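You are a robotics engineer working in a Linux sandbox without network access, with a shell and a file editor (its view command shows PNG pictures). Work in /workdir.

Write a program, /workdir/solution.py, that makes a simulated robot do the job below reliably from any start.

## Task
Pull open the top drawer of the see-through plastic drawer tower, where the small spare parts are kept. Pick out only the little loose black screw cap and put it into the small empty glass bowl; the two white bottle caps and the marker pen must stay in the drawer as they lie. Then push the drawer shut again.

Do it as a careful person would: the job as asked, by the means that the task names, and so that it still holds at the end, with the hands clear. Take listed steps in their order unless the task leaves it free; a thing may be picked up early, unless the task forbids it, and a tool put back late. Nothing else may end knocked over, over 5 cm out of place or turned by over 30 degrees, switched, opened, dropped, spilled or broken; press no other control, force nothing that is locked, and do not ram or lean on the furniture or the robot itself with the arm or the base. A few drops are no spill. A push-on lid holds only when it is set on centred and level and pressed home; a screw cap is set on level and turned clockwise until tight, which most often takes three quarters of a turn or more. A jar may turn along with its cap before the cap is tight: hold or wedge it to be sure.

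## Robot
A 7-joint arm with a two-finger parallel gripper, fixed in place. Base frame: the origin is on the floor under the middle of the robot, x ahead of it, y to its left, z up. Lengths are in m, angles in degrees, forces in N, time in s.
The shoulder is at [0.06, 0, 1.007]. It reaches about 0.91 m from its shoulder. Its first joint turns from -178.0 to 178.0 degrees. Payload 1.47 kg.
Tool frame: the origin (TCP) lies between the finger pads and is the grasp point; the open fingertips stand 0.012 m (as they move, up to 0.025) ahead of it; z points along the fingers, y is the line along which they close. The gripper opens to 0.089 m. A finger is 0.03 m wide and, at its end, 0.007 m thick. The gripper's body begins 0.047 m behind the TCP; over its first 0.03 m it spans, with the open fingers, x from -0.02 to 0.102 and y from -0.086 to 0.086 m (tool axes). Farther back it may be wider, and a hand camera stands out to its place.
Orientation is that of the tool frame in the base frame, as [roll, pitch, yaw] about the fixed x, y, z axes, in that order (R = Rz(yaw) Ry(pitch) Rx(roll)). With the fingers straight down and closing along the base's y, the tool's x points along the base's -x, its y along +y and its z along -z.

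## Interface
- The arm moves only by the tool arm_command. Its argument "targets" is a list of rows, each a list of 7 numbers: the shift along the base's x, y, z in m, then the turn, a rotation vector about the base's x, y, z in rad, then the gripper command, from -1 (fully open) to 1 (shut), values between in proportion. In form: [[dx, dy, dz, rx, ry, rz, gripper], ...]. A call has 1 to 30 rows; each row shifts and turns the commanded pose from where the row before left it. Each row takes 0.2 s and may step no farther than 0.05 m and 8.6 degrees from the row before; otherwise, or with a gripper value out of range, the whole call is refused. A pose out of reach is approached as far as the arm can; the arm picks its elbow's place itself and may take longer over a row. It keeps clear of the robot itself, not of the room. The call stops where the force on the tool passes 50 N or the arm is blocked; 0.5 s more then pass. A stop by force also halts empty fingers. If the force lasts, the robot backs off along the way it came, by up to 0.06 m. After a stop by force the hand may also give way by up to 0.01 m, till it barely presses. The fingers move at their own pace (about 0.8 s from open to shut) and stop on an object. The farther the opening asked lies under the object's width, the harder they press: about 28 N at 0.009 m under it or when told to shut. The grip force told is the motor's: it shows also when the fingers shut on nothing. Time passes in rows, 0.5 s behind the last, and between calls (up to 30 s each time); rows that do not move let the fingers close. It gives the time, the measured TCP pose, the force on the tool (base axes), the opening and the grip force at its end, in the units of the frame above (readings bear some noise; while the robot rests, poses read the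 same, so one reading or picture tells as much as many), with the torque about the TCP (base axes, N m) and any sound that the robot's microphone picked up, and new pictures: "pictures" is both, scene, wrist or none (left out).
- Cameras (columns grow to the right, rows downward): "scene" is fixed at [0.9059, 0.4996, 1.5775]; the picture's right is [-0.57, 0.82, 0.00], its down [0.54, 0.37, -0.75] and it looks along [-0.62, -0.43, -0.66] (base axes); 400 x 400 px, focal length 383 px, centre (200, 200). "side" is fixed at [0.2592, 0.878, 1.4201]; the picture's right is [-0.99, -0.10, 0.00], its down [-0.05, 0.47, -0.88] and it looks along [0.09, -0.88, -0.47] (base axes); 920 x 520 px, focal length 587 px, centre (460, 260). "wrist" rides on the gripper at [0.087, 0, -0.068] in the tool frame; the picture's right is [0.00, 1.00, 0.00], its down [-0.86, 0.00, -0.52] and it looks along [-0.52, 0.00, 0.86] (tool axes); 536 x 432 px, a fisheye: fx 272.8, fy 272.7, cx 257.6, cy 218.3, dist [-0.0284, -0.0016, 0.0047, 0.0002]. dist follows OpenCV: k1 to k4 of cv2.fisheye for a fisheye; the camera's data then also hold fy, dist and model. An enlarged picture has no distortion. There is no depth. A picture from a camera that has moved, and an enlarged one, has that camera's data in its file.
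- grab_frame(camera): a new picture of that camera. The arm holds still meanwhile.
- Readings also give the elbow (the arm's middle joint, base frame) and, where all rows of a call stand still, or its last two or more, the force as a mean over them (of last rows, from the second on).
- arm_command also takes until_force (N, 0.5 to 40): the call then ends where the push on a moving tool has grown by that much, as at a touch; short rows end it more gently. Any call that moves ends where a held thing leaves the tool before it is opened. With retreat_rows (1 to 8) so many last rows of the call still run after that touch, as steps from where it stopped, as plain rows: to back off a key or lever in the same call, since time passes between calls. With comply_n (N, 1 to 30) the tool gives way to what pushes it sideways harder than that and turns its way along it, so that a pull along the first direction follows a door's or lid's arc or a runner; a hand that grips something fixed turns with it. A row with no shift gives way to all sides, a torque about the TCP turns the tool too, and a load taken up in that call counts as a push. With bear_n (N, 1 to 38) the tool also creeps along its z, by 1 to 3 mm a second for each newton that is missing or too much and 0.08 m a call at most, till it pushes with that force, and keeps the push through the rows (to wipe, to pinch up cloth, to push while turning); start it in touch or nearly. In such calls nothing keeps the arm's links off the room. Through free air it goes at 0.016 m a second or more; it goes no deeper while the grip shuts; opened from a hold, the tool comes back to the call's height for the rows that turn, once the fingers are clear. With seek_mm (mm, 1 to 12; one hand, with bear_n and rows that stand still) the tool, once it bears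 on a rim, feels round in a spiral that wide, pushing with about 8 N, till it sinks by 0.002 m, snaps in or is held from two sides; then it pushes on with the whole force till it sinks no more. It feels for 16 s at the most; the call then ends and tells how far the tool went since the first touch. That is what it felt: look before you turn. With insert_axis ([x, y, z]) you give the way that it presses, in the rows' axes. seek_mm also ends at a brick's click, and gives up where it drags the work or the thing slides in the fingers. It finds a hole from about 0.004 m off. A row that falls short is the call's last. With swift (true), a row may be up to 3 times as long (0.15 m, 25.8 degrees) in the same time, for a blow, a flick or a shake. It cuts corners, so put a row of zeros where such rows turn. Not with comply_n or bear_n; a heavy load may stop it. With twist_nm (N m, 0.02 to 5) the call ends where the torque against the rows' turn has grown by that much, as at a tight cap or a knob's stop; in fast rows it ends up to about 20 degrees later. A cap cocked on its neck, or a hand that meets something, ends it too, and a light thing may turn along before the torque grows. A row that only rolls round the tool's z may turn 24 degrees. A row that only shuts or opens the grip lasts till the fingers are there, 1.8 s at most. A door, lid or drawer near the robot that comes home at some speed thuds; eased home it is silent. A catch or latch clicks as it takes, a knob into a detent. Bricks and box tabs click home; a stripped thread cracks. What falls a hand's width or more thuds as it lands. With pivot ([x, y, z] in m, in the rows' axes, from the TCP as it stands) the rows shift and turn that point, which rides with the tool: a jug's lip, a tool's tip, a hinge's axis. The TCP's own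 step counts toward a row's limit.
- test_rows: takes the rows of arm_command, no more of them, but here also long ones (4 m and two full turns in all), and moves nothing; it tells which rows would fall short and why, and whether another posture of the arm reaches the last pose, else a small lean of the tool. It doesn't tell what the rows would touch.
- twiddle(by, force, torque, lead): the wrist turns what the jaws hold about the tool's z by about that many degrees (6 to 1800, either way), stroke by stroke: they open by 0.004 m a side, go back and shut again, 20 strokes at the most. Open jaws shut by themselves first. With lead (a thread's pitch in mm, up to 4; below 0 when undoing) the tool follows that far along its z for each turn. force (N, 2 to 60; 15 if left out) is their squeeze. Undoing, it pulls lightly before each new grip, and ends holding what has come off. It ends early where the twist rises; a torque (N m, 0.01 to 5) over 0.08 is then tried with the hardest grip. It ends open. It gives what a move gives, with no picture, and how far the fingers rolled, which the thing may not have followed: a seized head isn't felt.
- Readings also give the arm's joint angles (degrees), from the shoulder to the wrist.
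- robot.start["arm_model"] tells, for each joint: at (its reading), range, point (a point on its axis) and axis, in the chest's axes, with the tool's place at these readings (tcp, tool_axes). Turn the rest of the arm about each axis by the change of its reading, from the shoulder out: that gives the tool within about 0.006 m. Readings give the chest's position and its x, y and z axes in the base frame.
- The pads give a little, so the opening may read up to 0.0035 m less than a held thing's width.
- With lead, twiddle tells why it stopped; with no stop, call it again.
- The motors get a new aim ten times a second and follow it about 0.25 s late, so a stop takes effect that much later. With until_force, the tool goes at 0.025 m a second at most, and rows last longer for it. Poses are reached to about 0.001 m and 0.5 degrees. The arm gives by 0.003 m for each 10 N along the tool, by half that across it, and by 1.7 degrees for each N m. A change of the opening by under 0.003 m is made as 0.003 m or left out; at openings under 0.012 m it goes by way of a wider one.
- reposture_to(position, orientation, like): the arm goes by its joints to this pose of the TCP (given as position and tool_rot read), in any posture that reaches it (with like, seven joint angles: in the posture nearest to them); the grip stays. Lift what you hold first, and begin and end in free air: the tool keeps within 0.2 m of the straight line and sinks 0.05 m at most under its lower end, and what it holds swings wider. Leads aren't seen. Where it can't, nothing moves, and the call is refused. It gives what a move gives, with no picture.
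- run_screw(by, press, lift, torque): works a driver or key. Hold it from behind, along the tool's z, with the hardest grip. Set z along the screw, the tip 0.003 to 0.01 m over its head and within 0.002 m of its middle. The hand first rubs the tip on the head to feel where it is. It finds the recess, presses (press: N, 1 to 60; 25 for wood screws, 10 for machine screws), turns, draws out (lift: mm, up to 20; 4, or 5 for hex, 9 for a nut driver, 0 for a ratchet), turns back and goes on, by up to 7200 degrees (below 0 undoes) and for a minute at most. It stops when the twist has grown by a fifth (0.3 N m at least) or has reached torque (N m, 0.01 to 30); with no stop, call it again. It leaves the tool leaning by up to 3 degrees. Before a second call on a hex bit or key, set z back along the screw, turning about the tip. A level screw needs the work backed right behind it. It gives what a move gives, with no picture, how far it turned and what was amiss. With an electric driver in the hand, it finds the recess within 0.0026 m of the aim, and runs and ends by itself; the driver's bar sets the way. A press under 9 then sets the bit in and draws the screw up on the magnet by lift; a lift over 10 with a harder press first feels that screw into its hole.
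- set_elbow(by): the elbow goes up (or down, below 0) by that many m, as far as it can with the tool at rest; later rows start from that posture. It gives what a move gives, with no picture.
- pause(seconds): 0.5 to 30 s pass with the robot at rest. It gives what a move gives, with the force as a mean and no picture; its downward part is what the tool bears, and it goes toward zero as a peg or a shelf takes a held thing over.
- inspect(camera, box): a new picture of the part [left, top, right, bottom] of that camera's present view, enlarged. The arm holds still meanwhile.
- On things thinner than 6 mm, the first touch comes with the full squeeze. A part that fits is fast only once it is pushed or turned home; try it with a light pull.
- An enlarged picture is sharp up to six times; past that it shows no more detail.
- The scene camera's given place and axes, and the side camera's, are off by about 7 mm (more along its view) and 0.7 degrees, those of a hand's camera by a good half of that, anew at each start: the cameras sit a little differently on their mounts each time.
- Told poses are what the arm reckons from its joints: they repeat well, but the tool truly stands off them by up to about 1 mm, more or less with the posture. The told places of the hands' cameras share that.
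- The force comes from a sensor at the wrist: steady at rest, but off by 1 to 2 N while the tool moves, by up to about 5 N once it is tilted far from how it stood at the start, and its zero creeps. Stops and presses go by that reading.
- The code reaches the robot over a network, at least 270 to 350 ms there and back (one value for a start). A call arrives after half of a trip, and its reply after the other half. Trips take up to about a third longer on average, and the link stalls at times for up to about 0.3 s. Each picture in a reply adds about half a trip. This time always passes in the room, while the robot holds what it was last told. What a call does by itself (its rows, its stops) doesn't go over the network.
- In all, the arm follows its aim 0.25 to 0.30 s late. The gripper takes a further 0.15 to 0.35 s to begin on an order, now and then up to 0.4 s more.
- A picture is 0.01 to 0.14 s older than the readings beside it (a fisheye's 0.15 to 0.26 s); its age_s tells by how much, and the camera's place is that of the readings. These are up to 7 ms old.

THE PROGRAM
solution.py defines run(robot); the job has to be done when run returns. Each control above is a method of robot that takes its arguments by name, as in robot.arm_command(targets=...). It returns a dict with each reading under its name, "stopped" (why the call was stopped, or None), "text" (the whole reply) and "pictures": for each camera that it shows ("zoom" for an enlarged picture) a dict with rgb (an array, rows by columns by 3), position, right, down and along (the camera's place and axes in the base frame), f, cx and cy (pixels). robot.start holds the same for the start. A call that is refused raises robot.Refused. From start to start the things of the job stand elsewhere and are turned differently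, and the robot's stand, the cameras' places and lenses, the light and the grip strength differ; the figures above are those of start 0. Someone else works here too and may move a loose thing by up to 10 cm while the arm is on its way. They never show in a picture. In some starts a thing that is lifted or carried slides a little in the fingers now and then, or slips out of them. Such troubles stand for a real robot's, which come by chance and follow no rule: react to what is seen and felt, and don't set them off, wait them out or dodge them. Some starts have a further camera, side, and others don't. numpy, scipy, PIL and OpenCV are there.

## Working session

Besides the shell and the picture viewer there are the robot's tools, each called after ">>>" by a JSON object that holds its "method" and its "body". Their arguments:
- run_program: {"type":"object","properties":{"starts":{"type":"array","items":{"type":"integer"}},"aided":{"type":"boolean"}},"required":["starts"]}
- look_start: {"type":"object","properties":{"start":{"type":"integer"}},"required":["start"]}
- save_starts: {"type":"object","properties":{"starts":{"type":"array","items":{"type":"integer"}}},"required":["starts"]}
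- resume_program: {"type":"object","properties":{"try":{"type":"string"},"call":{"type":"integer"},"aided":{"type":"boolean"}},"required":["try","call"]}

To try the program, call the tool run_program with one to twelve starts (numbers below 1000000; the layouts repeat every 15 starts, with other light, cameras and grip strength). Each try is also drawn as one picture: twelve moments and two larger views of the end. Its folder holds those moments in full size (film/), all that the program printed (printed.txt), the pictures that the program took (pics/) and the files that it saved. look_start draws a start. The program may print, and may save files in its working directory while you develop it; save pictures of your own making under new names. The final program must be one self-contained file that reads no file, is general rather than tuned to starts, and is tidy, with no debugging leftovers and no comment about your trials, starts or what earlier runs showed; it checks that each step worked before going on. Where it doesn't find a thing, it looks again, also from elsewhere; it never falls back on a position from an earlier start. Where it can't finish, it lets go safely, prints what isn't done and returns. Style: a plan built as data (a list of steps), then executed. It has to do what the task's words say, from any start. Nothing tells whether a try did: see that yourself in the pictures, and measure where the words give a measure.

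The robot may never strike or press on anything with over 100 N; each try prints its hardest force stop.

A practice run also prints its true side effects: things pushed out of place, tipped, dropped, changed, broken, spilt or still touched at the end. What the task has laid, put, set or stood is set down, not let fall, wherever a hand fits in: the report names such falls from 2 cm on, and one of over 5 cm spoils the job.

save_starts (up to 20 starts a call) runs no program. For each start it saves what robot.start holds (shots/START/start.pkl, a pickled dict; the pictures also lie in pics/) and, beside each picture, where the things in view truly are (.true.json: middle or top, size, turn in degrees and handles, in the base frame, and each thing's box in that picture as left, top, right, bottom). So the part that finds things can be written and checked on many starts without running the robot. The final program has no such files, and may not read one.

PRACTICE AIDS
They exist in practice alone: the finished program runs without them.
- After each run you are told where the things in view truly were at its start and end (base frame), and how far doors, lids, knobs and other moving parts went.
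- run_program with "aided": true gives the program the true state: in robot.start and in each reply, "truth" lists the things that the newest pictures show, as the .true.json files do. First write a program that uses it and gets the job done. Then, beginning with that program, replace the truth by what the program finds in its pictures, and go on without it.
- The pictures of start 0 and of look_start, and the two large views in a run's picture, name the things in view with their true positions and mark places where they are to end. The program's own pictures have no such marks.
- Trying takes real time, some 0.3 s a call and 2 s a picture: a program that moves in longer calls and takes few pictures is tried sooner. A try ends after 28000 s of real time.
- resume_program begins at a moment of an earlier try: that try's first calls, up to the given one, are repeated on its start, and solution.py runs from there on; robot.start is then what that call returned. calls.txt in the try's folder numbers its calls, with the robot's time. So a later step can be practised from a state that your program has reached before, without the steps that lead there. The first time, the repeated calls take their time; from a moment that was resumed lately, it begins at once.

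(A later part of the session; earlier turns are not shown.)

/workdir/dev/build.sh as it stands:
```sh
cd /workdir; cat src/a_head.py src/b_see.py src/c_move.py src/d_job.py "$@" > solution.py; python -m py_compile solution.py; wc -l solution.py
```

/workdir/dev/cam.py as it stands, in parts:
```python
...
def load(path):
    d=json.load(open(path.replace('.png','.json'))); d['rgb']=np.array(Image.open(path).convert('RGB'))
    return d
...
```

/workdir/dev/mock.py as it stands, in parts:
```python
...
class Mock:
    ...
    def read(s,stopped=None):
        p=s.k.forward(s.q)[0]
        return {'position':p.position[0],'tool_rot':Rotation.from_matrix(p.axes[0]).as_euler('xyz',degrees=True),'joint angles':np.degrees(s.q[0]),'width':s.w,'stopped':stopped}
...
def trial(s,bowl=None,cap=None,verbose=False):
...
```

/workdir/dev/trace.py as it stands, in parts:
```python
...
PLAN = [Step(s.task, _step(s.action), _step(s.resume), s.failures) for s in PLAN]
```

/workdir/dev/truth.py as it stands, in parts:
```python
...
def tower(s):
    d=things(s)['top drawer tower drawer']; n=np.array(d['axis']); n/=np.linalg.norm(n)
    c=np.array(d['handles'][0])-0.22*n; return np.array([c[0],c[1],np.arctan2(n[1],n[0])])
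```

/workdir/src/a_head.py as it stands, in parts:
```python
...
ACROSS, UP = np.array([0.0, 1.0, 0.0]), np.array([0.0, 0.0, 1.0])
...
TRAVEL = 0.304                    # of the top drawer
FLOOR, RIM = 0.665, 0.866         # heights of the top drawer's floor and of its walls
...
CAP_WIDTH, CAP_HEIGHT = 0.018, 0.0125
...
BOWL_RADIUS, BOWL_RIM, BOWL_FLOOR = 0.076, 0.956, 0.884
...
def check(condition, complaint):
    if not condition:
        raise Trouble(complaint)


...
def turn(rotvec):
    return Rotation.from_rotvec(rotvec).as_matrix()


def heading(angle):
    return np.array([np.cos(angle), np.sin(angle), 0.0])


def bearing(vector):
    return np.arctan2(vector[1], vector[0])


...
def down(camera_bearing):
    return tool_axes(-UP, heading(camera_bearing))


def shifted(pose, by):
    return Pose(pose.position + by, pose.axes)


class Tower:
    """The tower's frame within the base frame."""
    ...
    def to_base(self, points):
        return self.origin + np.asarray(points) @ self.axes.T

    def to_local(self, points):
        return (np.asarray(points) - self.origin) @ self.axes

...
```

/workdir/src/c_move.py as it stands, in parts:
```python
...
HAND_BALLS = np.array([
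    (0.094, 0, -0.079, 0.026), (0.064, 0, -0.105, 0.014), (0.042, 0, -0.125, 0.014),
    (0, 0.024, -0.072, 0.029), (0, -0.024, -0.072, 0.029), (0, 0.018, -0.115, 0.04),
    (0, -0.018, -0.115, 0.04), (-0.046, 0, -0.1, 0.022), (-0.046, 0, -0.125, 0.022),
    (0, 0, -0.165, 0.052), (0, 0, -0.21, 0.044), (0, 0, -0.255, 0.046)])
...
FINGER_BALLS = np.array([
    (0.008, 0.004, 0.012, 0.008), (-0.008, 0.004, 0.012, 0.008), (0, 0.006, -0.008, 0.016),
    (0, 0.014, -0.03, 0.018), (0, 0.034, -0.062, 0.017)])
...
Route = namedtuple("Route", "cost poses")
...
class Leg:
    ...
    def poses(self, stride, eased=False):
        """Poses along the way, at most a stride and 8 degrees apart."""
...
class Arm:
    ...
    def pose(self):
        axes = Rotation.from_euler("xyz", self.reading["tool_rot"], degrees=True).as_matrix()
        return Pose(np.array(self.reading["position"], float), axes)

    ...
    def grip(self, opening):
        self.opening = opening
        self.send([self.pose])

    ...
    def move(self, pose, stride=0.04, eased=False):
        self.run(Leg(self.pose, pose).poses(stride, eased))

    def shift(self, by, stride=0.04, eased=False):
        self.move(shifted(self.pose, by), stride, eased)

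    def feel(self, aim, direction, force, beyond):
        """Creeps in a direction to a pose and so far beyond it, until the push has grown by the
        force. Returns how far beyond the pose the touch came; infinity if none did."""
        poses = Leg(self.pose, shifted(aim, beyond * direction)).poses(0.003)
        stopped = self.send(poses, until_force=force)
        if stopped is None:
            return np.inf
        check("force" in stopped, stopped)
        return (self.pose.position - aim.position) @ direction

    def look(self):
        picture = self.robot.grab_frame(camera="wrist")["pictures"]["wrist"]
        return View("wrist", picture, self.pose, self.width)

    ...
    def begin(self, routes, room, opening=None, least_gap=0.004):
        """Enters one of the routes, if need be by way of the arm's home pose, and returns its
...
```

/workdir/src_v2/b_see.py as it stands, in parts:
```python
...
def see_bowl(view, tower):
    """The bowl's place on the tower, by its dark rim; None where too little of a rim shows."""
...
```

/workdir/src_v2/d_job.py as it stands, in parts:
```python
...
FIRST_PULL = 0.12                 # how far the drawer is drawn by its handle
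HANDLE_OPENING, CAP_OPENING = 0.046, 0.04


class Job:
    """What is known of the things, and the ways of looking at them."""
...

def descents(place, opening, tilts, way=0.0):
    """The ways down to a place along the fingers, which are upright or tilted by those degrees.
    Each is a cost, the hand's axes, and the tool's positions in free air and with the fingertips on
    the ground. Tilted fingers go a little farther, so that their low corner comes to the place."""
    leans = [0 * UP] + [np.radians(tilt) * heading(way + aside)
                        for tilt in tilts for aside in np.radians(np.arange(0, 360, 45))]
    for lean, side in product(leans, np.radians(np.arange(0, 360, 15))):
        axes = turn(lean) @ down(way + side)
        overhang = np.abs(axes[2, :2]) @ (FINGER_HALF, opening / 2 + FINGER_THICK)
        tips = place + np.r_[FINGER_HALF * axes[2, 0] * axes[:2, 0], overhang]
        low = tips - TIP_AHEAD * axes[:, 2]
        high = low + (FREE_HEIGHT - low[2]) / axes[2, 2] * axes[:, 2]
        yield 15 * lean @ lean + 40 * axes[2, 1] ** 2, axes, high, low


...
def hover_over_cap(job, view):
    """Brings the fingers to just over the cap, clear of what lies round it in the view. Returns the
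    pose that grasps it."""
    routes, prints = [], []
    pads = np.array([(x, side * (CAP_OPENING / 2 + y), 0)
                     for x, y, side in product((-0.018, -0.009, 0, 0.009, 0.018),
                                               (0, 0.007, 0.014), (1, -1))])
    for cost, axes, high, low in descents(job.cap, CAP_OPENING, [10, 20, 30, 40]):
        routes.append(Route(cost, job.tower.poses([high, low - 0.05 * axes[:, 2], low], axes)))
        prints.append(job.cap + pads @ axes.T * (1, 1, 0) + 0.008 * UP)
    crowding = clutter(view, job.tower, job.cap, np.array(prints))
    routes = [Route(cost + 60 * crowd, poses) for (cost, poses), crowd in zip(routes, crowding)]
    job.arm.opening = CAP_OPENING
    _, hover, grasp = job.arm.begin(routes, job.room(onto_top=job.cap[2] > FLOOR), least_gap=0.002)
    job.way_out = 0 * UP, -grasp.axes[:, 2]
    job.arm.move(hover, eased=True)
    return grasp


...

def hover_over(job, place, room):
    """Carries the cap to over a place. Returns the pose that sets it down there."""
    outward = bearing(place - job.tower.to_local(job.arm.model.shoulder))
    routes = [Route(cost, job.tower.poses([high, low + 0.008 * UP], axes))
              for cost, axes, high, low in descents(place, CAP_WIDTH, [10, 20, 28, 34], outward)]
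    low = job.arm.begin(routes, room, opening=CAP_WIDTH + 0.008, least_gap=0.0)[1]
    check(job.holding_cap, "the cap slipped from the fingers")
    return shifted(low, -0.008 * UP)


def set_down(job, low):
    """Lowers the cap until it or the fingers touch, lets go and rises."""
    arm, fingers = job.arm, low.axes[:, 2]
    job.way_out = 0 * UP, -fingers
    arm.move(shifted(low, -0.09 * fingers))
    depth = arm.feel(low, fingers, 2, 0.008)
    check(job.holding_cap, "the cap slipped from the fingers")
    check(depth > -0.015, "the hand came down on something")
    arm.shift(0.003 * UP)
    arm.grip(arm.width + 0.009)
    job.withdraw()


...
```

View /tmp/hand.png

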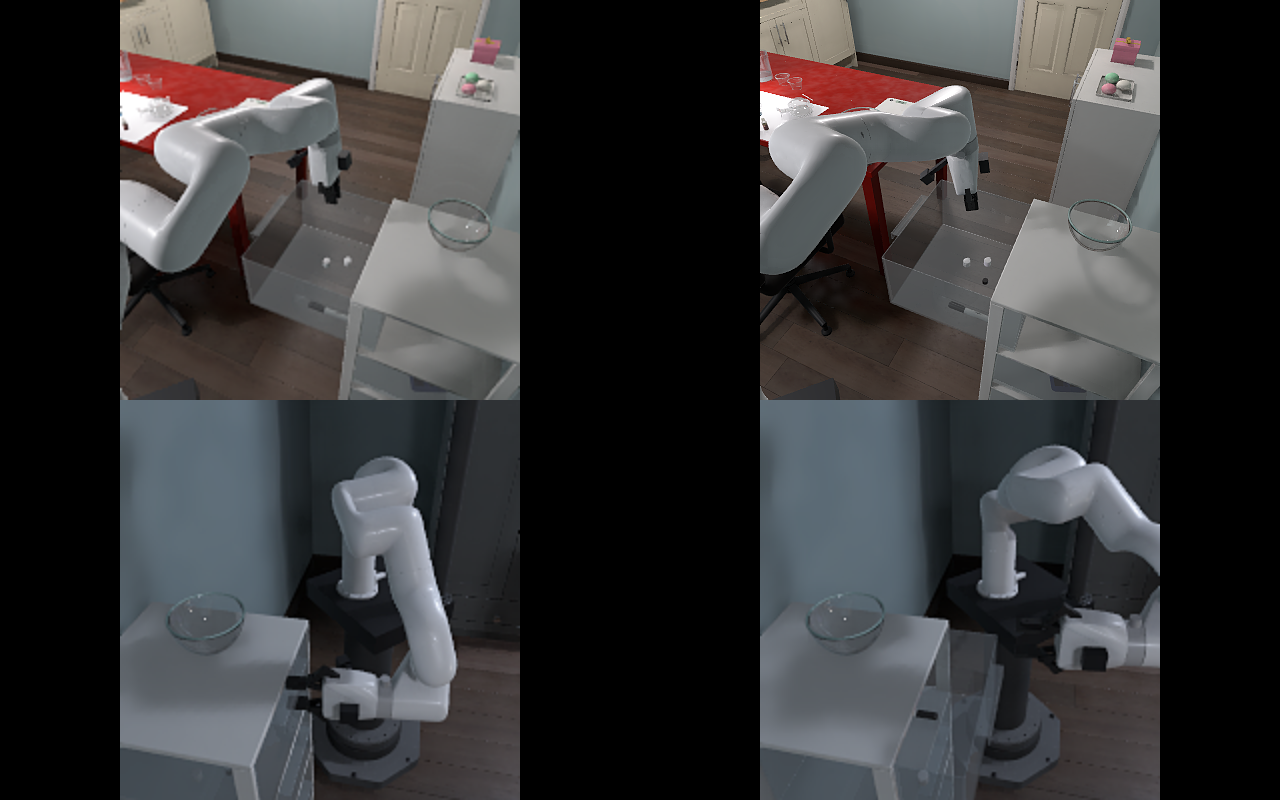

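```bash
cd /workdir; python - <<'E'
p='src/d_job.py'; s=open(p).read()
old=s[s.index('def descents('):s.index('        overhang = np.abs')]
new='''def all_round(tilts):
    """Leans of the fingers: none, and by each of those degrees toward eight sides."""
    return [(0, 0), *product(tilts, range(0, 360, 45))]


def descents(place, opening, leans, way=0.0):
    """The ways down to a place along the fingers, which lean by so many degrees, so many degrees
    aside from a way. Each is a cost, the hand's axes, and the tool's positions in free air and with
    the fingertips down. Leaning fingers go a little farther, to bring their low corner there."""
    for (tilt, aside), side in product(np.radians(leans), np.radians(np.arange(0, 360, 15))):
        axes = turn(tilt * heading(way + aside - np.pi / 2)) @ down(way + side)
'''
s=s.replace(old,new)
s=s.replace("yield 15 * lean @ lean + 40","yield 15 * tilt ** 2 + 40")
s=s.replace("descents(job.cap, CAP_OPENING, [10, 20, 30, 40])","descents(job.cap, CAP_OPENING, all_round([10, 20, 30, 40]))")
old=s[s.index('def hover_over(job'):s.index('    low = job.arm.begin(routes, room, opening=CAP_WIDTH')]
new='''def hover_over(job, place, room):
    """Carries the cap to over a place. Returns the pose that sets it down there. At the end of
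    the arm's reach the hand leans out so far that it has to stay a little higher, off the rim."""
    outward = bearing(place - job.tower.to_local(job.arm.model.shoulder))
    ways = list(descents(place, CAP_WIDTH, all_round([10, 20, 28, BOWL_TILT]), outward))
    for more in (3, 6, 10, 16, 22):
        ways += descents(place + 0.0015 * more * UP, CAP_WIDTH, [(BOWL_TILT + more, 0)], outward)
    routes = [Route(cost, job.tower.poses([high, low + 0.008 * UP], axes))
              for cost, axes, high, low in ways]
'''
s=s.replace(old,new)
s=s.replace('''HANDLE_OPENING, CAP_OPENING = 0.046, 0.04
''','''HANDLE_OPENING, CAP_OPENING = 0.046, 0.04
BOWL_TILT = 34                    # degrees by which the hand may lean and reach the bowl's floor
''')
s=s.replace('''    arm.shift(0.003 * UP)
    arm.grip(arm.width + 0.009)''','''    if depth < np.inf:
        arm.shift(0.003 * UP)
    arm.grip(arm.width + 0.009)''')
open(p,'w').write(s)
p='src/c_move.py'; s=open(p).read()
old=s[s.index('        if stopped is None:\n            return np.inf'):s.index('    def look(self):')]
new='''        depth = (self.pose.position - aim.position) @ direction
        if stopped and "force" in stopped:
            return depth
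        check(depth > -0.012, f"the arm stopped short ({stopped})")
        return np.inf

'''
s=s.replace(old,new)
open(p,'w').write(s)
E
diff src_v2 src; bash dev/build.sh dev/trace.py; awk 'length>100{print FILENAME": "FNR": "length}' src/*
cat > dev/stress3.py <<'E'
import sys; sys.path.insert(0,'/workdir/dev')
import mock, numpy as np
for s in eval(sys.argv[1]):
  for want in (.84,.852,.865,.88,.895):
    def bowl(b,T):
        w=b-T.to_local(np.array([.06,0,0])); w[2]=0; r=np.linalg.norm(w)
        return b+w/r*(want-r)
    mock.trial(s,bowl,None)
E
bash dev/both.sh dev/stress3.py "[5,4,1]" "[8,13,20]"
```

```text
diff src_v2/a_head.py src/a_head.py
14c14
< OUT, ACROSS, UP = np.eye(3)
---
> ACROSS, UP = np.array([0.0, 1.0, 0.0]), np.array([0.0, 0.0, 1.0])
diff src_v2/c_move.py src/c_move.py
177c177,180
<         self.first_pose, self.opening = self.pose, FULL_OPENING
---
>         self.opening = FULL_OPENING
>         # A pose close by the first one, in which every joint has room to turn either way.
>         way = bearing(self.pose.position - self.model.shoulder)
>         self.home = Pose(self.model.shoulder + 0.4 * heading(way) + 0.22 * UP, down(way))
233,236c236,240
<         if stopped is None:
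<             return np.inf
<         check("force" in stopped, stopped)
<         return (self.pose.position - aim.position) @ direction
---
>         depth = (self.pose.position - aim.position) @ direction
>         if stopped and "force" in stopped:
>             return depth
>         check(depth > -0.012, f"the arm stopped short ({stopped})")
>         return np.inf
307c311
<         """Enters one of the routes, if need be by way of the arm's first pose, and returns its
---
>         """Enters one of the routes, if need be by way of the arm's home pose, and returns its
311c315
<         if poses is None and self.enter([Route(0, [self.first_pose])], *terms):
---
>         if poses is None and self.enter([Route(0, [self.home])], *terms):
diff src_v2/d_job.py src/d_job.py
7a8
> BOWL_TILT = 34                    # degrees by which the hand may lean and reach the bowl's floor
144,151c145,155
< def descents(place, opening, tilts, way=0.0):
<     """The ways down to a place along the fingers, which are upright or tilted by those degrees.
<     Each is a cost, the hand's axes, and the tool's positions in free air and with the fingertips on
<     the ground. Tilted fingers go a little farther, so that their low corner comes to the place."""
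<     leans = [0 * UP] + [np.radians(tilt) * heading(way + aside)
<                         for tilt in tilts for aside in np.radians(np.arange(0, 360, 45))]
<     for lean, side in product(leans, np.radians(np.arange(0, 360, 15))):
<         axes = turn(lean) @ down(way + side)
---
> def all_round(tilts):
>     """Leans of the fingers: none, and by each of those degrees toward eight sides."""
>     return [(0, 0), *product(tilts, range(0, 360, 45))]
> 
> 
> def descents(place, opening, leans, way=0.0):
>     """The ways down to a place along the fingers, which lean by so many degrees, so many degrees
>     aside from a way. Each is a cost, the hand's axes, and the tool's positions in free air and with
>     the fingertips down. Leaning fingers go a little farther, to bring their low corner there."""
>     for (tilt, aside), side in product(np.radians(leans), np.radians(np.arange(0, 360, 15))):
>         axes = turn(tilt * heading(way + aside - np.pi / 2)) @ down(way + side)
156c160
<         yield 15 * lean @ lean + 40 * axes[2, 1] ** 2, axes, high, low
---
>         yield 15 * tilt ** 2 + 40 * axes[2, 1] ** 2, axes, high, low
289c293
<     for cost, axes, high, low in descents(job.cap, CAP_OPENING, [10, 20, 30, 40]):
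---
>     for cost, axes, high, low in descents(job.cap, CAP_OPENING, all_round([10, 20, 30, 40])):
329c333,334
<     """Carries the cap to over a place. Returns the pose that sets it down there."""
---
>     """Carries the cap to over a place. Returns the pose that sets it down there. At the end of
>     the arm's reach the hand leans out so far that it has to stay a little higher, off the rim."""
330a336,338
>     ways = list(descents(place, CAP_WIDTH, all_round([10, 20, 28, BOWL_TILT]), outward))
>     for more in (3, 6, 10, 16, 22):
>         ways += descents(place + 0.0015 * more * UP, CAP_WIDTH, [(BOWL_TILT + more, 0)], outward)
332c340
<               for cost, axes, high, low in descents(place, CAP_WIDTH, [10, 20, 28, 34], outward)]
---
>               for cost, axes, high, low in ways]
346c354,355
<     arm.shift(0.003 * UP)
---
>     if depth < np.inf:
>         arm.shift(0.003 * UP)
1189 solution.py
1 ok  10s rows 326 [-0.099 -0.139] r=0.84 [0.363 0.   ] u u u g90 u u u g0 r34 u 
1 ok  9s rows 326 [-0.109 -0.147] r=0.85 [0.363 0.   ] u u u g90 u u u g0 r37 u 
1 ok  9s rows 327 [-0.119 -0.155] r=0.86 [0.363 0.   ] u u u g90 u u u g0 r40 u u 
1 ok  9s rows 327 [-0.13  -0.165] r=0.88 [0.363 0.   ] u u u g90 u u u g0 r50 u u 
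1 ok  9s rows 338 [-0.142 -0.174] r=0.89 [0.363 0.   ] u u u g90 u u u g0 r56 u u 
4 ok  9s rows 329 [-0.118 -0.135] r=0.84 [0.25 0.  ] u u g90 u u u u g10 r34 
4 ok  9s rows 329 [-0.127 -0.142] r=0.85 [0.25 0.  ] u u g90 u u u u g10 r37 
4 ok  9s rows 330 [-0.138 -0.15 ] r=0.87 [0.25 0.  ] u u g90 u u u u g10 r40 
4 ok  9s rows 331 [-0.15  -0.159] r=0.88 [0.25 0.  ] u u g90 u u u u g10 r50 u u 
4 ok  10s rows 331 [-0.162 -0.168] r=0.90 [0.25 0.  ] u u g90 u u u u g10 r56 u u 
5 ok  10s rows 300 [ 0.045 -0.1  ] r=0.84 [ 0.268 -0.   ] g90 u g10 r34 
5 ok  9s rows 301 [ 0.039 -0.11 ] r=0.85 [ 0.268 -0.   ] g90 u g10 r37 
5 ok  9s rows 302 [ 0.032 -0.121] r=0.87 [ 0.268 -0.   ] g90 u g10 r40 
5 ok  9s rows 303 [ 0.024 -0.134] r=0.88 [ 0.268 -0.   ] g90 u g10 r50 
5 ok  9s rows 303 [ 0.015 -0.146] r=0.90 [ 0.268 -0.   ] g90 u g10 r56 u 
8 ok  10s rows 352 [-0.099 -0.118] r=0.84 [0.278 0.   ] u u g90 u u u u g10 r34 
8 ok  9s rows 352 [-0.109 -0.125] r=0.85 [0.278 0.   ] u u g90 u u u u g10 r37 
8 ok  9s rows 354 [-0.12  -0.132] r=0.87 [0.278 0.   ] u u g90 u u u u g10 r40 
8 ok  9s rows 354 [-0.133 -0.14 ] r=0.88 [0.278 0.   ] u u g90 u u u u g10 r50 u 
8 ok  9s rows 355 [-0.145 -0.148] r=0.90 [0.278 0.   ] u u g90 u u u u g10 r56 u u 
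13 ok  9s rows 353 [-0.158 -0.046] r=0.84 [ 0.261 -0.   ] g90 u g10 r37 u u 
13 ok  9s rows 372 [-0.168 -0.04 ] r=0.85 [ 0.261 -0.   ] g90 u g10 r37 u u 
13 ok  10s rows 372 [-0.179 -0.033] r=0.87 [ 0.261 -0.   ] g90 u g10 r44 u u 
13 BAD 78s rows 339 [-0.192 -0.025] r=0.88 [ 0.261 -0.   ] g90 u g10 u u r10 ['Could not set the cap down in the bowl: the arm has no clear way there.', 'Not done: set the cap down in the bowl; see that the cap lies in the bowl; push the drawer shut; stand clear with the cap in the bowl.']
13 BAD 79s rows 339 [-0.205 -0.017] r=0.90 [ 0.261 -0.   ] g90 u g10 u u r10 ['Could not set the cap down in the bowl: the arm has no clear way there.', 'Not done: set the cap down in the bowl; see that the cap lies in the bowl; push the drawer shut; stand clear with the cap in the bowl.']
20 ok  9s rows 292 [ 0.045 -0.1  ] r=0.84 [ 0.268 -0.   ] g90 u g10 r34 u 
20 ok  9s rows 293 [ 0.039 -0.11 ] r=0.85 [ 0.268 -0.   ] g90 u g10 r37 u 
20 ok  9s rows 293 [ 0.032 -0.121] r=0.86 [ 0.268 -0.   ] g90 u g10 r40 u 
20 ok  9s rows 294 [ 0.024 -0.134] r=0.88 [ 0.268 -0.   ] g90 u g10 r50 u u 
20 ok  9s rows 295 [ 0.015 -0.146] r=0.89 [ 0.268 -0.   ] g90 u g10 r56 u u 
```

>>> {"method": "run_program", "body": {"starts": [110], "aided": false}}

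```text
start 110: the program ran to its end; ended at 143 s after 66 calls; force stops 0; side effects: none; picture: runs/018_start110/film.png
truly, at the start (base frame, m): top drawer tower drawer middle [0.145, -0.774, 0.729], slid to 0.0 (shut 0.0, open 0.304); small glass bowl middle [0.222, -0.738, 0.92], turned -98.0 degrees
truly, at the end (base frame, m): top drawer tower drawer middle [0.145, -0.774, 0.729], slid to -0.0 (shut 0.0, open 0.304); vial cap middle [0.222, -0.747, 0.891], turned -78.0 degrees; small glass bowl middle [0.222, -0.738, 0.92], turned -98.0 degrees
truly, parts that move: top drawer tower drawer slides from 0 (shut) to 304 (open) mm: 0 at the start, 0 to 304.2 on the way, -0 at the end; red dye lid turns from 0 (shut) to 165 (open) degrees: -0 at the start, -0 to -0 on the way, -0 at the end; second drawer tower drawer slides from 0 (shut) to 304 (open) mm: 0 at the start, 0 to 0 on the way, 0 at the end; yellow dye lid turns from 0 (shut) to 165 (open) degrees: -0 at the start, -0 to -0 on the way, -0 at the end
Done: the cap lies in the bowl and the drawer is shut.
```

```bash
cd /workdir; d=$(ls -d runs/*_start110 | tail -1); echo $d; sed -n '/^place_cap/,/^shut_drawer/p' $d/log.txt | cut -c1-250; cat dev/trace.py
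```

```text
runs/018_start110
place_cap
    untwist 90.2 [-55.4, 30.4, -3.1, 69.7, -8.2, 77.7, -101.5]
    t=98.4 rows=19  p=[0.2113, -0.6997, 1.0101] F=[0.3, -0.3, -0.1] w=0.0177 q=[-63.1, 36.0, -22.4, 68.8, 15.6, 57.5, -7.5]  
  BEGIN 912 fingers [ 0.0725 -0.3342 -0.9397] camera [ 0.1993 -0.9183  0.342 ]
  BOWL True [ 0.09  -0.028  0.884] [ 0.2201 -0.7351  0.884 ]
    t=100.1 rows=1  p=[0.2122, -0.7016, 0.9962] F=[0.0, -0.1, 0.0] w=0.0177 q=[-63.6, 36.8, -21.8, 69.6, 16.5, 56.3, -8.4]  
    t=107.2 rows=33 {'until_force': 2} p=[0.2191, -0.7303, 0.9142] F=[0.1, -0.2, -0.2] w=0.0177 q=[-65.2, 47.0, -20.2, 66.2, 18.4, 49.6, -8.5] stopped in row 30: the force on the tool changed by as much as was asked; the commanded pose now lies on th
  FEEL 2 -2.4
    t=108.2 rows=1  p=[0.2193, -0.7302, 0.9176] F=[0.2, -0.1, -0.3] w=0.0177 q=[-65.2, 46.8, -20.3, 65.9, 18.3, 50.0, -8.4]  
    t=109.7 rows=1  p=[0.2193, -0.7301, 0.9171] F=[0.0, -0.1, -0.3] w=0.0267 q=[-65.2, 46.8, -20.2, 65.9, 18.3, 50.0, -8.4]  
    t=110.8 rows=1  p=[0.2193, -0.7301, 0.9171] F=[0.1, -0.1, -0.4] w=0.0267 q=[-65.2, 46.8, -20.2, 65.9, 18.3, 50.0, -8.4]  
    t=113.1 rows=7  p=[0.2117, -0.698, 1.0104] F=[0.4, -0.3, -0.6] w=0.0267 q=[-62.9, 35.8, -22.5, 69.1, 15.5, 57.7, -7.3]  
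see_cap_in_bowl
    t=115.1 rows=1  p=[0.2117, -0.6981, 1.0101] F=[0.2, -0.4, -0.5] w=0.0887 q=[-62.9, 35.8, -22.5, 69.0, 15.5, 57.7, -7.3]  
  BOWL True [ 0.09  -0.028  0.884] [ 0.2201 -0.7351  0.884 ]
  CAP True [ 0.0832 -0.0351  0.884 ] [ 0.2203 -0.745   0.884 ] marker [0.3038 0.1239 0.1965 0.1175]
shut_drawer


import pickle as _pk
def _out(*a):
    with open("log.txt", "a") as f:
        print(*a, file=f)
np.set_printoptions(precision=4, suppress=True, linewidth=200)
_saved = []
def _wrap(cls, name, show):
    old = getattr(cls, name)
    def new(self, *a, **k):
        try:
            r = old(self, *a, **k)
        except Exception as e:
            _out("   !", name, repr(e)); raise
        show(self, r, a, k); return r
    setattr(cls, name, new)
def _s(self, r, a, k):
    x = self.reading
    _out(f"    t={x['time_s']} rows={len(a[0])} {k or ''} p={x['position']} F={x['ft_force']} w={x['width']} q={x['joint angles']} {x['stopped'] or ''} {x.get('sound', '')}")
_wrap(Arm, "send", _s)
_wrap(Arm, "untwist", lambda s, r, a, k: _out("    untwist", s.reading["time_s"], s.reading["joint angles"]))
_wrap(Arm, "feel", lambda s, r, a, k: _out("  FEEL", a[2], round(float(r) * 1000, 1)))
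_wrap(Arm, "begin", lambda s, r, a, k: _out("  BEGIN", len(a[0]), "fingers", r[0].axes[:, 2], "camera", r[0].axes[:, 0]))
def _l(s, r, a, k):
    _saved.append(dict(picture=r.lens, tool=tuple(s.arm.pose), width=s.arm.width, mount=s.mount, tower=None if s.tower is None else s.tower.place, slide=s.slide, step=_now[0]))
    _pk.dump(_saved, open("views.pkl", "wb"))
_wrap(Job, "look", _l)
_wrap(Job, "refit", lambda s, r, a, k: _out("  REFIT", s.tower.place, s.mount * 1000, "front", round(front_likeness(a[0], s.tower), 2)))
_wrap(Job, "spot_bowl", lambda s, r, a, k: _out("  BOWL", r, s.bowl, None if s.bowl is None else s.tower.to_base(s.bowl)))
_wrap(Job, "spot_cap", lambda s, r, a, k: _out("  CAP", r, s.cap, None if s.cap is None else s.tower.to_base(s.cap), "marker", None if s.marker is None else s.marker[[0, -1], :2].ravel()))
_now = [None]
_map = {}
def _step(action):
    def new(job):
        _now[0] = action.__name__
        _out(action.__name__)
        try:
            return action(job)
        except Exception as e:
            _out("TROUBLE", repr(e)); raise
    return _map.setdefault(action, new)
PLAN = [Step(s.task, _step(s.action), _step(s.resume), s.failures) for s in PLAN]
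```

```bash
cd /workdir; python - <<'E'
import pickle,numpy as np
v=pickle.load(open('runs/018_start110/views.pkl','rb'))[-1]
st=pickle.load(open('shots/5/start.pkl','rb'))
keep={k:st[k] for k in ('arm_model','chest position','chest axes')}
open('dev/resume_far.py','w').write(f'''

_PLAN = PLAN
def run(robot):
    print(sorted(robot.start))
    start = dict({keep!r}, **robot.start)
    start["pictures"] = {{}}
    class R:
        def __getattr__(self, name):
            return start if name == "start" else getattr(robot, name)
    job = Job(R())
    job.tower = Tower(*{list(map(float,v['tower']))!r}); job.mount = np.array({list(map(float,v['mount']))!r}); job.slide = TRAVEL
    job.bowl = np.array([0.091, -0.029, BOWL_FLOOR]); job.cap = np.array([0.268, 0, FLOOR]); job.arm.opening = 0.0
    for step in PLAN[7:]:
        step.action(job)
    print("done")
''')
E
bash dev/build.sh dev/trace.py dev/resume_far.py
```

```text
1205 solution.py
```

>>> {"method": "resume_program", "body": {"try": "runs/017_start110", "call": 44, "aided": false}}

```text
start 110: the program crashed; ended at 120 s after 8 calls; force stops 0; side effects: rose scent/cap is still touched; test bowl is still touched; picture: runs/019_start110/film.png
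truly, at the start (base frame, m): top drawer tower drawer middle [0.145, -0.774, 0.729], slid to 0.0 (shut 0.0, open 0.304); small glass bowl middle [0.222, -0.738, 0.92], turned -98.0 degrees
truly, at the end (base frame, m): top drawer tower drawer middle [0.36, -0.559, 0.729], slid to 0.3042 (shut 0.0, open 0.304); vial cap middle [0.206, -0.835, 0.918], turned -80.0 degrees; small glass bowl middle [0.209, -0.838, 0.92], turned -98.0 degrees; yellow dye lid middle [0.39, -0.629, 0.682], turned to -0.0 degrees (shut 0.0, open 165.0); marker pen middle [0.242, -0.508, 0.674], turned 45.0 degrees; red dye lid middle [0.411, -0.565, 0.682], turned to -0.0 degrees (shut 0.0, open 165.0); bottle cap middle [0.411, -0.565, 0.672], turned 45.0 degrees; second drawer tower drawer middle [0.145, -0.774, 0.512], slid to 0.0 (shut 0.0, open 0.304)
truly, parts that move: top drawer tower drawer slides from 0 (shut) to 304 (open) mm: 0 at the start, 0 to 304.2 on the way, 304.2 at the end; red dye lid turns from 0 (shut) to 165 (open) degrees: -0 at the start, -0 to -0 on the way, -0 at the end; second drawer tower drawer slides from 0 (shut) to 304 (open) mm: 0 at the start, 0 to 0 on the way, 0 at the end; yellow dye lid turns from 0 (shut) to 165 (open) degrees: -0 at the start, -0 to -0 on the way, -0 at the end
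['arm_model', 'chest axes', 'chest position', 'elbow', 'finger_force', 'ft_force', 'joint angles', "joints allow a turn about the tool's z of", 'pictures', 'position', 'stopped', 'text', 'time_s', 'tool_rot', 'width', 'wrist_torque']
Traceback (most recent call last):
  File "solution.py", line 1204, in run
    step.action(job)
    ~~~~~~~~~~~^^^^^
  File "solution.py", line 1185, in new
    return action(job)
  File "solution.py", line 1046, in place_cap
    set_down(job, shifted(low, job.tower.axes @ (job.bowl - planned)))
    ~~~~~~~~^^^^^^^^^^^^^^^^^^^^^^^^^^^^^^^^^^^^^^^^^^^^^^^^^^^^^^^^^^
  File "solution.py", line 1026, in set_down
    check(depth > -0.015, "the hand came down on something")
    ~~~~~^^^^^^^^^^^^^^^^^^^^^^^^^^^^^^^^^^^^^^^^^^^^^^^^^^^
  File "solution.py", line 42, in check
    raise Trouble(complaint)
<run_path>.Trouble: the hand came down on something
```

```bash
cd /workdir; cut -c1-420 runs/019_start110/log.txt; ls runs/019_start110/film
```

```text
place_cap
    untwist 95.1 [-55.4, 30.4, -3.0, 69.8, -8.4, 77.8, -101.5]
    t=103.7 rows=19  p=[0.2124, -0.6974, 1.0111] F=[0.2, -0.3, -0.1] w=0.017 q=[-63.3, 35.4, -22.0, 69.5, 16.0, 57.4, -8.0]  
  BEGIN 912 fingers [ 0.0734 -0.334  -0.9397] camera [ 0.2017 -0.9178  0.342 ]
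  BOWL True [ 0.008 -0.09   0.884] [ 0.2059 -0.8369  0.884 ]
    untwist 103.7 [-63.3, 35.4, -22.0, 69.5, 16.0, 57.4, -8.0]
    t=110.6 rows=7  p=[0.1936, -0.7602, 1.0096] F=[0.1, 0.1, -0.2] w=0.017 q=[-65.2, 38.1, -21.0, 74.0, 20.2, 34.0, -11.1]  
  BEGIN 912 fingers [ 0.1033 -0.5929 -0.7986] camera [ 0.1371 -0.7868  0.6018]
  BOWL True [ 0.008 -0.092  0.884] [ 0.2073 -0.8384  0.884 ]
    t=113.2 rows=1  p=[0.1973, -0.7777, 0.9909] F=[0.2, -0.2, -0.4] w=0.017 q=[-67.0, 43.0, -19.8, 69.1, 21.5, 33.5, -11.0]  
    t=119.4 rows=34 {'until_force': 2} p=[0.2041, -0.8196, 0.9322] F=[0.0, -0.4, 0.1] w=0.017 q=[-71.0, 58.3, -18.2, 51.5, 21.9, 35.5, -9.1] stopped in row 27: the force on the tool changed by as much as was asked; the commanded pose now lies on the row's line, as far along as the tool got 
  FEEL 2 -19.0
TROUBLE Trouble('the hand came down on something')
00_0s.png
01_13s.png
02_18s.png
03_30s.png
04_42s.png
05_55s.png
06_61s.png
07_76s.png
08_87s.png
09_104s.png
10_111s.png
11_120s.png
```

View /workdir/runs/019_start110/film.png

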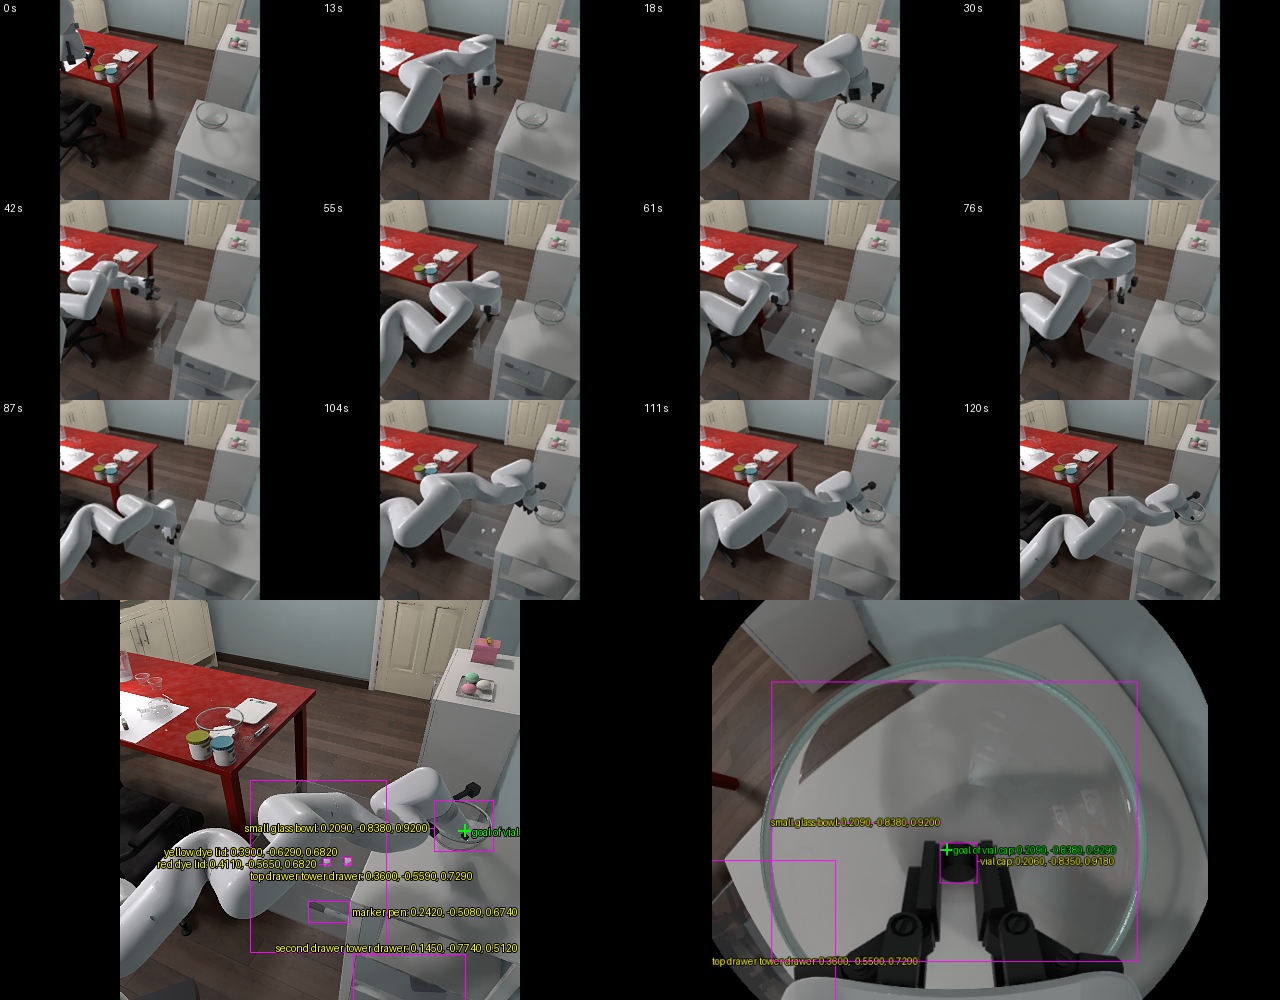

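```bash
cd /workdir; python - <<'E'
import glob,re,numpy as np
for f in sorted(glob.glob('runs/*/log.txt')):
    t=open(f).read()
    for m in re.finditer(r'place_cap\n(.*?)(?=\nsee_cap|\npick_cap|\nshut_drawer|\Z)',t,re.S):
        b=re.findall(r'BEGIN (\d+) fingers \[(.*?)\] camera \[(.*?)\]',m.group(1)); fe=re.findall(r'FEEL 2 (\S+)',m.group(1))
        if b and fe:
            z=np.array(b[-1][1].split(),float); x=np.array(b[-1][2].split(),float)
            tilt=np.degrees(np.arccos(-z[2]))
            if tilt>5: print(f,b[-1][0],round(tilt),'camz',x[2],fe)
E
ls runs/019_start110/pics
```

```text
runs/011_start20/log.txt 792 20 camz 0.342 ['-3.8']
runs/012_start61/log.txt 792 20 camz 0.342 ['-4.1']
runs/012_start64/log.txt 792 20 camz -0.342 ['-4.8']
runs/012_start65/log.txt 792 10 camz 0.1736 ['-6.5']
runs/012_start67/log.txt 792 10 camz 0.1736 ['-2.0']
runs/012_start68/log.txt 792 20 camz 0.342 ['-1.5']
runs/012_start70/log.txt 792 10 camz 0.1736 ['-1.5']
runs/012_start73/log.txt 792 20 camz -0.342 ['-0.4']
runs/013_start16/log.txt 792 10 camz 0.1736 ['-1.0']
runs/013_start23/log.txt 792 20 camz 0.342 ['-2.0']
runs/013_start25/log.txt 792 10 camz 0.1736 ['-1.6']
runs/014_start19/log.txt 792 20 camz -0.342 ['-7.0']
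runs/014_start22/log.txt 792 10 camz 0.1736 ['-8.4']
runs/014_start29/log.txt 792 10 camz -0.1736 ['-0.7']
runs/014_start35/log.txt 792 20 camz 0.342 ['-3.7']
runs/014_start38/log.txt 792 20 camz 0.342 ['-2.7']
runs/014_start43/log.txt 792 20 camz -0.342 ['-2.2']
runs/015_start29/log.txt 792 10 camz -0.1736 ['-1.5']
runs/015_start74/log.txt 792 10 camz -0.1736 ['-2.9']
runs/015_start76/log.txt 792 10 camz 0.1736 ['-1.9']
runs/015_start79/log.txt 792 20 camz -0.342 ['-5.4']
runs/015_start80/log.txt 792 20 camz 0.342 ['-4.2']
runs/015_start82/log.txt 792 10 camz 0.1736 ['-1.6']
runs/015_start83/log.txt 792 20 camz 0.342 ['-1.8']
runs/018_start110/log.txt 912 20 camz 0.342 ['-2.4']
runs/019_start110/log.txt 912 37 camz 0.6018 ['-19.0']
064_wrist.json
064_wrist.png
068_wrist.json
068_wrist.png
```

```bash
cd /workdir; python - <<'E'
from PIL import Image
im=Image.open('runs/019_start110/film/11_120s.png').convert('RGB'); print(im.size)
im.crop((380,150,520,290)).resize((840,840),Image.LANCZOS).save('/tmp/z.png')
E
```

```text
(640, 400)
```

View /tmp/z.png

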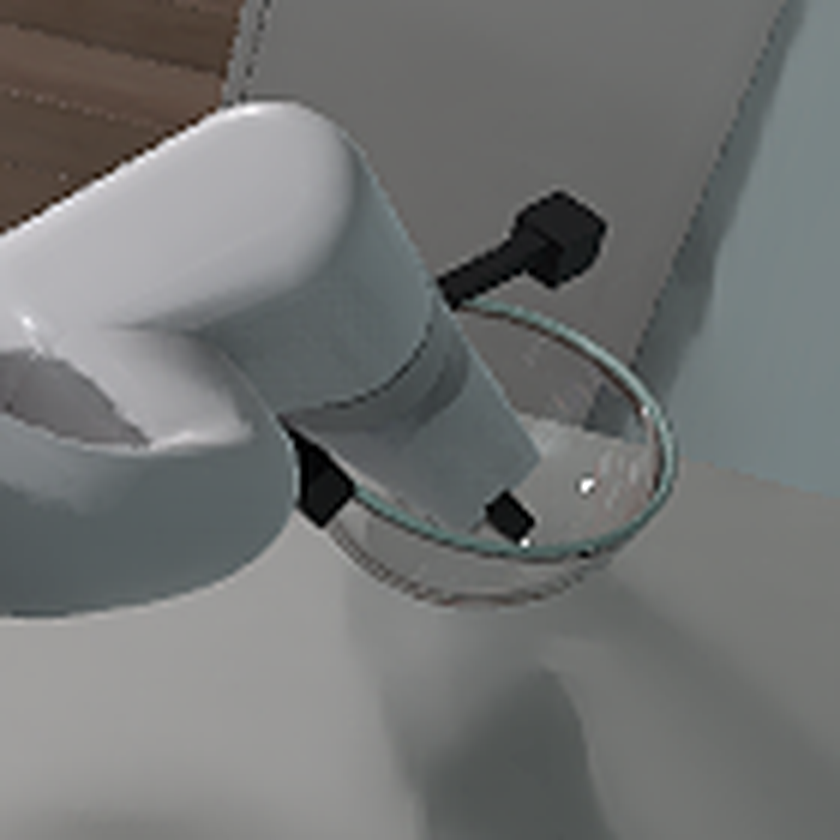

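```bash
cd /workdir; sed -n 38,48p runs/018_start110/calls.txt; python - <<'E'
s=open('dev/resume_far.py').read()
s=s[:s.index('    for step in PLAN[7:]')]
s+='''    arm = job.arm; rec = []
    outward = bearing(job.bowl - job.tower.to_local(arm.model.shoulder))
    for side, tilt, d in [(0, t, d) for t in (24, 29, 34, 40, 46, 54) for d in (-0.012, 0, 0.015)] + [(0, 20, -0.025), (0, 10, -0.035), (0, 62, 0.0), (0, 62, 0.02)]:
        place = job.bowl + d * heading(outward)
        cost, axes, high, low = list(descents(place, CAP_WIDTH, [(tilt, 0)], outward))[side // 15]
        high, low = job.tower.poses([high, low], axes)
        arm.move(high, 0.02, eased=True)
        v = job.look(); b = see_bowl(v, job.tower)
        z = low.axes[:, 2]
        arm.move(shifted(low, -0.09 * z))
        depth = arm.feel(low, z, 1.5, 0.008)
        print(side, tilt, d, "depth", round(float(depth) * 1000, 1), "bowl", None if b is None else job.tower.to_base(b)[:2], arm.width)
        rec.append((side, tilt, d, depth, tuple(arm.pose), b if b is None else job.tower.to_base(b)))
        arm.move(high, 0.02, eased=True)
        _pk.dump(rec, open("probe.pkl", "wb"))
'''
s=s.replace("    print(sorted(robot.start))\n","")
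open('dev/probe_bowl.py','w').write(s)
E
bash dev/build.sh dev/trace.py dev/probe_bowl.py
```

```text
38 78.3 s grab_frame
39 79.7 s arm_command
40 82.6 s arm_command
41 83.7 s arm_command
42 85.5 s arm_command
43 86.5 s arm_command
44 90.2 s arm_command
45 93.8 s test_rows
46 98.4 s arm_command
47 98.7 s grab_frame
48 100.1 s arm_command
1216 solution.py
```

>>> {"method": "resume_program", "body": {"try": "runs/018_start110", "call": 46, "aided": false}}

```text
start 110: the program ran to its end; ended at 345 s after 113 calls; force stops 0; side effects: test bowl was pushed out of place; rose scent/cap is still touched; picture: runs/020_start110/film.png
truly, at the start (base frame, m): top drawer tower drawer middle [0.145, -0.774, 0.729], slid to 0.0 (shut 0.0, open 0.304); small glass bowl middle [0.222, -0.738, 0.92], turned -98.0 degrees
truly, at the end (base frame, m): top drawer tower drawer middle [0.36, -0.559, 0.729], slid to 0.3042 (shut 0.0, open 0.304); vial cap middle [0.186, -0.575, 1.003], turned -78.0 degrees; small glass bowl middle [0.233, -0.798, 0.92], turned -97.0 degrees; marker pen middle [0.242, -0.508, 0.674], turned 45.0 degrees; yellow dye lid middle [0.39, -0.629, 0.682], turned to -0.0 degrees (shut 0.0, open 165.0); red dye lid middle [0.411, -0.565, 0.682], turned to -0.0 degrees (shut 0.0, open 165.0); bottle cap middle [0.411, -0.565, 0.672], turned 45.0 degrees
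truly, parts that move: top drawer tower drawer slides from 0 (shut) to 304 (open) mm: 0 at the start, 0 to 304.2 on the way, 304.2 at the end; red dye lid turns from 0 (shut) to 165 (open) degrees: -0 at the start, -0 to -0 on the way, -0 at the end; second drawer tower drawer slides from 0 (shut) to 304 (open) mm: 0 at the start, 0 to 0 on the way, 0 at the end; yellow dye lid turns from 0 (shut) to 165 (open) degrees: -0 at the start, -0 to -0 on the way, -0 at the end
0 24 -0.012 depth -14.8 bowl [ 0.2201 -0.738 ] 0.0177
0 24 0 depth -0.7 bowl [ 0.2201 -0.7351] 0.0177
0 24 0.015 depth -1.4 bowl [ 0.2201 -0.7351] 0.0177
0 29 -0.012 depth -19.8 bowl [ 0.2201 -0.738 ] 0.0177
0 29 0 depth -13.5 bowl [ 0.2215 -0.7365] 0.0177
0 29 0.015 depth -1.5 bowl [ 0.2201 -0.7351] 0.0177
0 34 -0.012 depth -87.9 bowl [ 0.2215 -0.7365] 0.0177
0 34 0 depth -22.1 bowl [ 0.2201 -0.738 ] 0.0177
0 34 0.015 depth -2.3 bowl [ 0.2215 -0.7365] 0.0177
0 40 -0.012 depth -90.8 bowl [ 0.2201 -0.738 ] 0.0177
0 40 0 depth -91.4 bowl [ 0.2229 -0.7436] 0.0177
0 40 0.015 depth -31.6 bowl [ 0.2244 -0.7535] 0.0177
0 46 -0.012 depth -85.9 bowl [ 0.2258 -0.7521] 0.0177
0 46 0 depth -89.1 bowl [ 0.2258 -0.7549] 0.0177
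0 46 0.015 depth -92.9 bowl [ 0.2272 -0.7648] 0.0177
0 54 -0.012 depth -31.3 bowl [ 0.2286 -0.7719] 0.0177
0 54 0 depth -46.3 bowl [ 0.2286 -0.7776] 0.0177
0 54 0.015 depth -57.1 bowl [ 0.23   -0.7818] 0.0177
0 20 -0.025 depth 3.7 bowl [ 0.2314 -0.7945] 0.0177
0 10 -0.035 depth 1.2 bowl [ 0.23   -0.7931] 0.0177
0 62 0.0 depth -22.0 bowl [ 0.2314 -0.7861] 0.0177
0 62 0.02 depth -44.7 bowl [ 0.2314 -0.7917] 0.0177
```

```bash
cd /workdir; cat > dev/fit_hand.py <<'E'
import sys
exec(open('/workdir/dev/mock.py').read().split("def trial")[0])
rec=pickle.load(open('/workdir/runs/020_start110/probe.pkl','rb'))
finger=FINGER_BALLS+(0,.0177/2,0,0); hand=np.vstack([HAND_BALLS,finger,finger*(1,-1,1,1)])
import cv2
img=np.full((900,1200,3),255,np.uint8)
ang=np.radians(np.arange(0,360,1))
for i,(side,tilt,d,depth,pose,b) in enumerate(rec):
    nb=rec[i+1][5] if i+1<len(rec) else b
    if i<9: nb=np.array([.222,-.738,0])
    rim=np.c_[nb[0]+.076*np.cos(ang),nb[1]+.076*np.sin(ang),np.full(360,.956)]
    loc=(rim-pose[0])@pose[1]
    g=np.linalg.norm(loc[:,None]-hand[:,:3],axis=-1)-hand[:,3]-.003
    near=loc[loc[:,0]<0.02]; near=near[near[:,2]<np.median(loc[:,2])]
    s=''
    for y in (0,.02,.03,.04,.05,.06):
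        k=np.abs(np.abs(near[:,1])-y).argmin(); s+=f' y{y}: {near[k,0]*1000:5.0f},{near[k,2]*1000:4.0f} |'
    print(f'{tilt} {d:6} {depth*1000:6.1f} gap {g.min()*1000:5.1f} ball {g.min(0).argmin():2}',s)
E
python dev/fit_hand.py
```

```text
24 -0.012  -14.8 gap   7.7 ball  4  y0:   -35, -48 | y0.02:   -32, -47 | y0.03:   -29, -46 | y0.04:   -25, -44 | y0.05:   -17, -40 | y0.06:    -9, -37 |
24      0   -0.7 gap   6.7 ball 21  y0:   -47, -67 | y0.02:   -45, -66 | y0.03:   -41, -64 | y0.04:   -38, -63 | y0.05:   -31, -60 | y0.06:   -22, -56 |
24  0.015   -1.4 gap   5.5 ball  7  y0:   -59, -72 | y0.02:   -57, -72 | y0.03:   -54, -70 | y0.04:   -48, -67 | y0.05:   -40, -64 | y0.06:   -30, -60 |
29 -0.012  -19.8 gap   4.4 ball 15  y0:   -27, -45 | y0.02:   -25, -44 | y0.03:   -22, -42 | y0.04:   -17, -39 | y0.05:   -11, -36 | y0.06:    -1, -30 |
29      0  -13.5 gap   5.1 ball  4  y0:   -38, -57 | y0.02:   -35, -56 | y0.03:   -32, -54 | y0.04:   -27, -52 | y0.05:   -22, -48 | y0.06:   -12, -43 |
29  0.015   -1.5 gap  -0.9 ball  7  y0:   -51, -76 | y0.02:   -49, -75 | y0.03:   -46, -73 | y0.04:   -41, -71 | y0.05:   -35, -67 | y0.06:   -25, -62 |
34 -0.012  -87.9 gap   4.7 ball 13  y0:   -21,  22 | y0.02:   -19,  23 | y0.03:   -16,  25 | y0.04:   -11,  28 | y0.05:    -6,  32 | y0.06:     3,  38 |
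34      0  -22.1 gap   3.8 ball  4  y0:   -31, -51 | y0.02:   -29, -49 | y0.03:   -26, -47 | y0.04:   -21, -44 | y0.05:   -15, -41 | y0.06:    -7, -35 |
34  0.015   -2.3 gap  -3.6 ball  7  y0:   -42, -79 | y0.02:   -40, -77 | y0.03:   -36, -75 | y0.04:   -34, -73 | y0.05:   -26, -68 | y0.06:   -19, -63 |
40 -0.012  -90.8 gap   4.8 ball 18  y0:    -8,  27 | y0.02:    -6,  29 | y0.03:    -3,  31 | y0.04:     1,  34 | y0.05:     6,  39 | y0.06:    14,  46 |
40      0  -91.4 gap   4.0 ball 13  y0:   -11,  26 | y0.02:    -9,  28 | y0.03:    -6,  31 | y0.04:    -3,  33 | y0.05:     4,  40 | y0.06:    10,  44 |
40  0.015  -31.6 gap   0.3 ball 15  y0:   -23, -44 | y0.02:   -21, -42 | y0.03:   -18, -39 | y0.04:   -14, -37 | y0.05:    -8, -31 | y0.06:    -0, -25 |
46 -0.012  -85.9 gap   8.6 ball 12  y0:     9,  31 | y0.02:    10,  33 | y0.03:    13,  35 | y0.04:    16,  39 | y0.05:    20,  42 | y0.06:    20,  42 |
46      0  -89.1 gap  10.3 ball 12  y0:     7,  33 | y0.02:     9,  34 | y0.03:    11,  37 | y0.04:    15,  41 | y0.05:    20,  46 | y0.06:    20,  46 |
46  0.015  -92.9 gap   8.9 ball 13  y0:    -5,  31 | y0.02:    -3,  33 | y0.03:    -1,  35 | y0.04:     3,  39 | y0.05:     8,  45 | y0.06:    15,  53 |Traceback (most recent call last):
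  File "/workdir/dev/fit_hand.py", line 17, in <module>
    k=np.abs(np.abs(near[:,1])-y).argmin(); s+=f' y{y}: {near[k,0]*1000:5.0f},{near[k,2]*1000:4.0f} |'
ValueError: attempt to get argmin of an empty sequence
```

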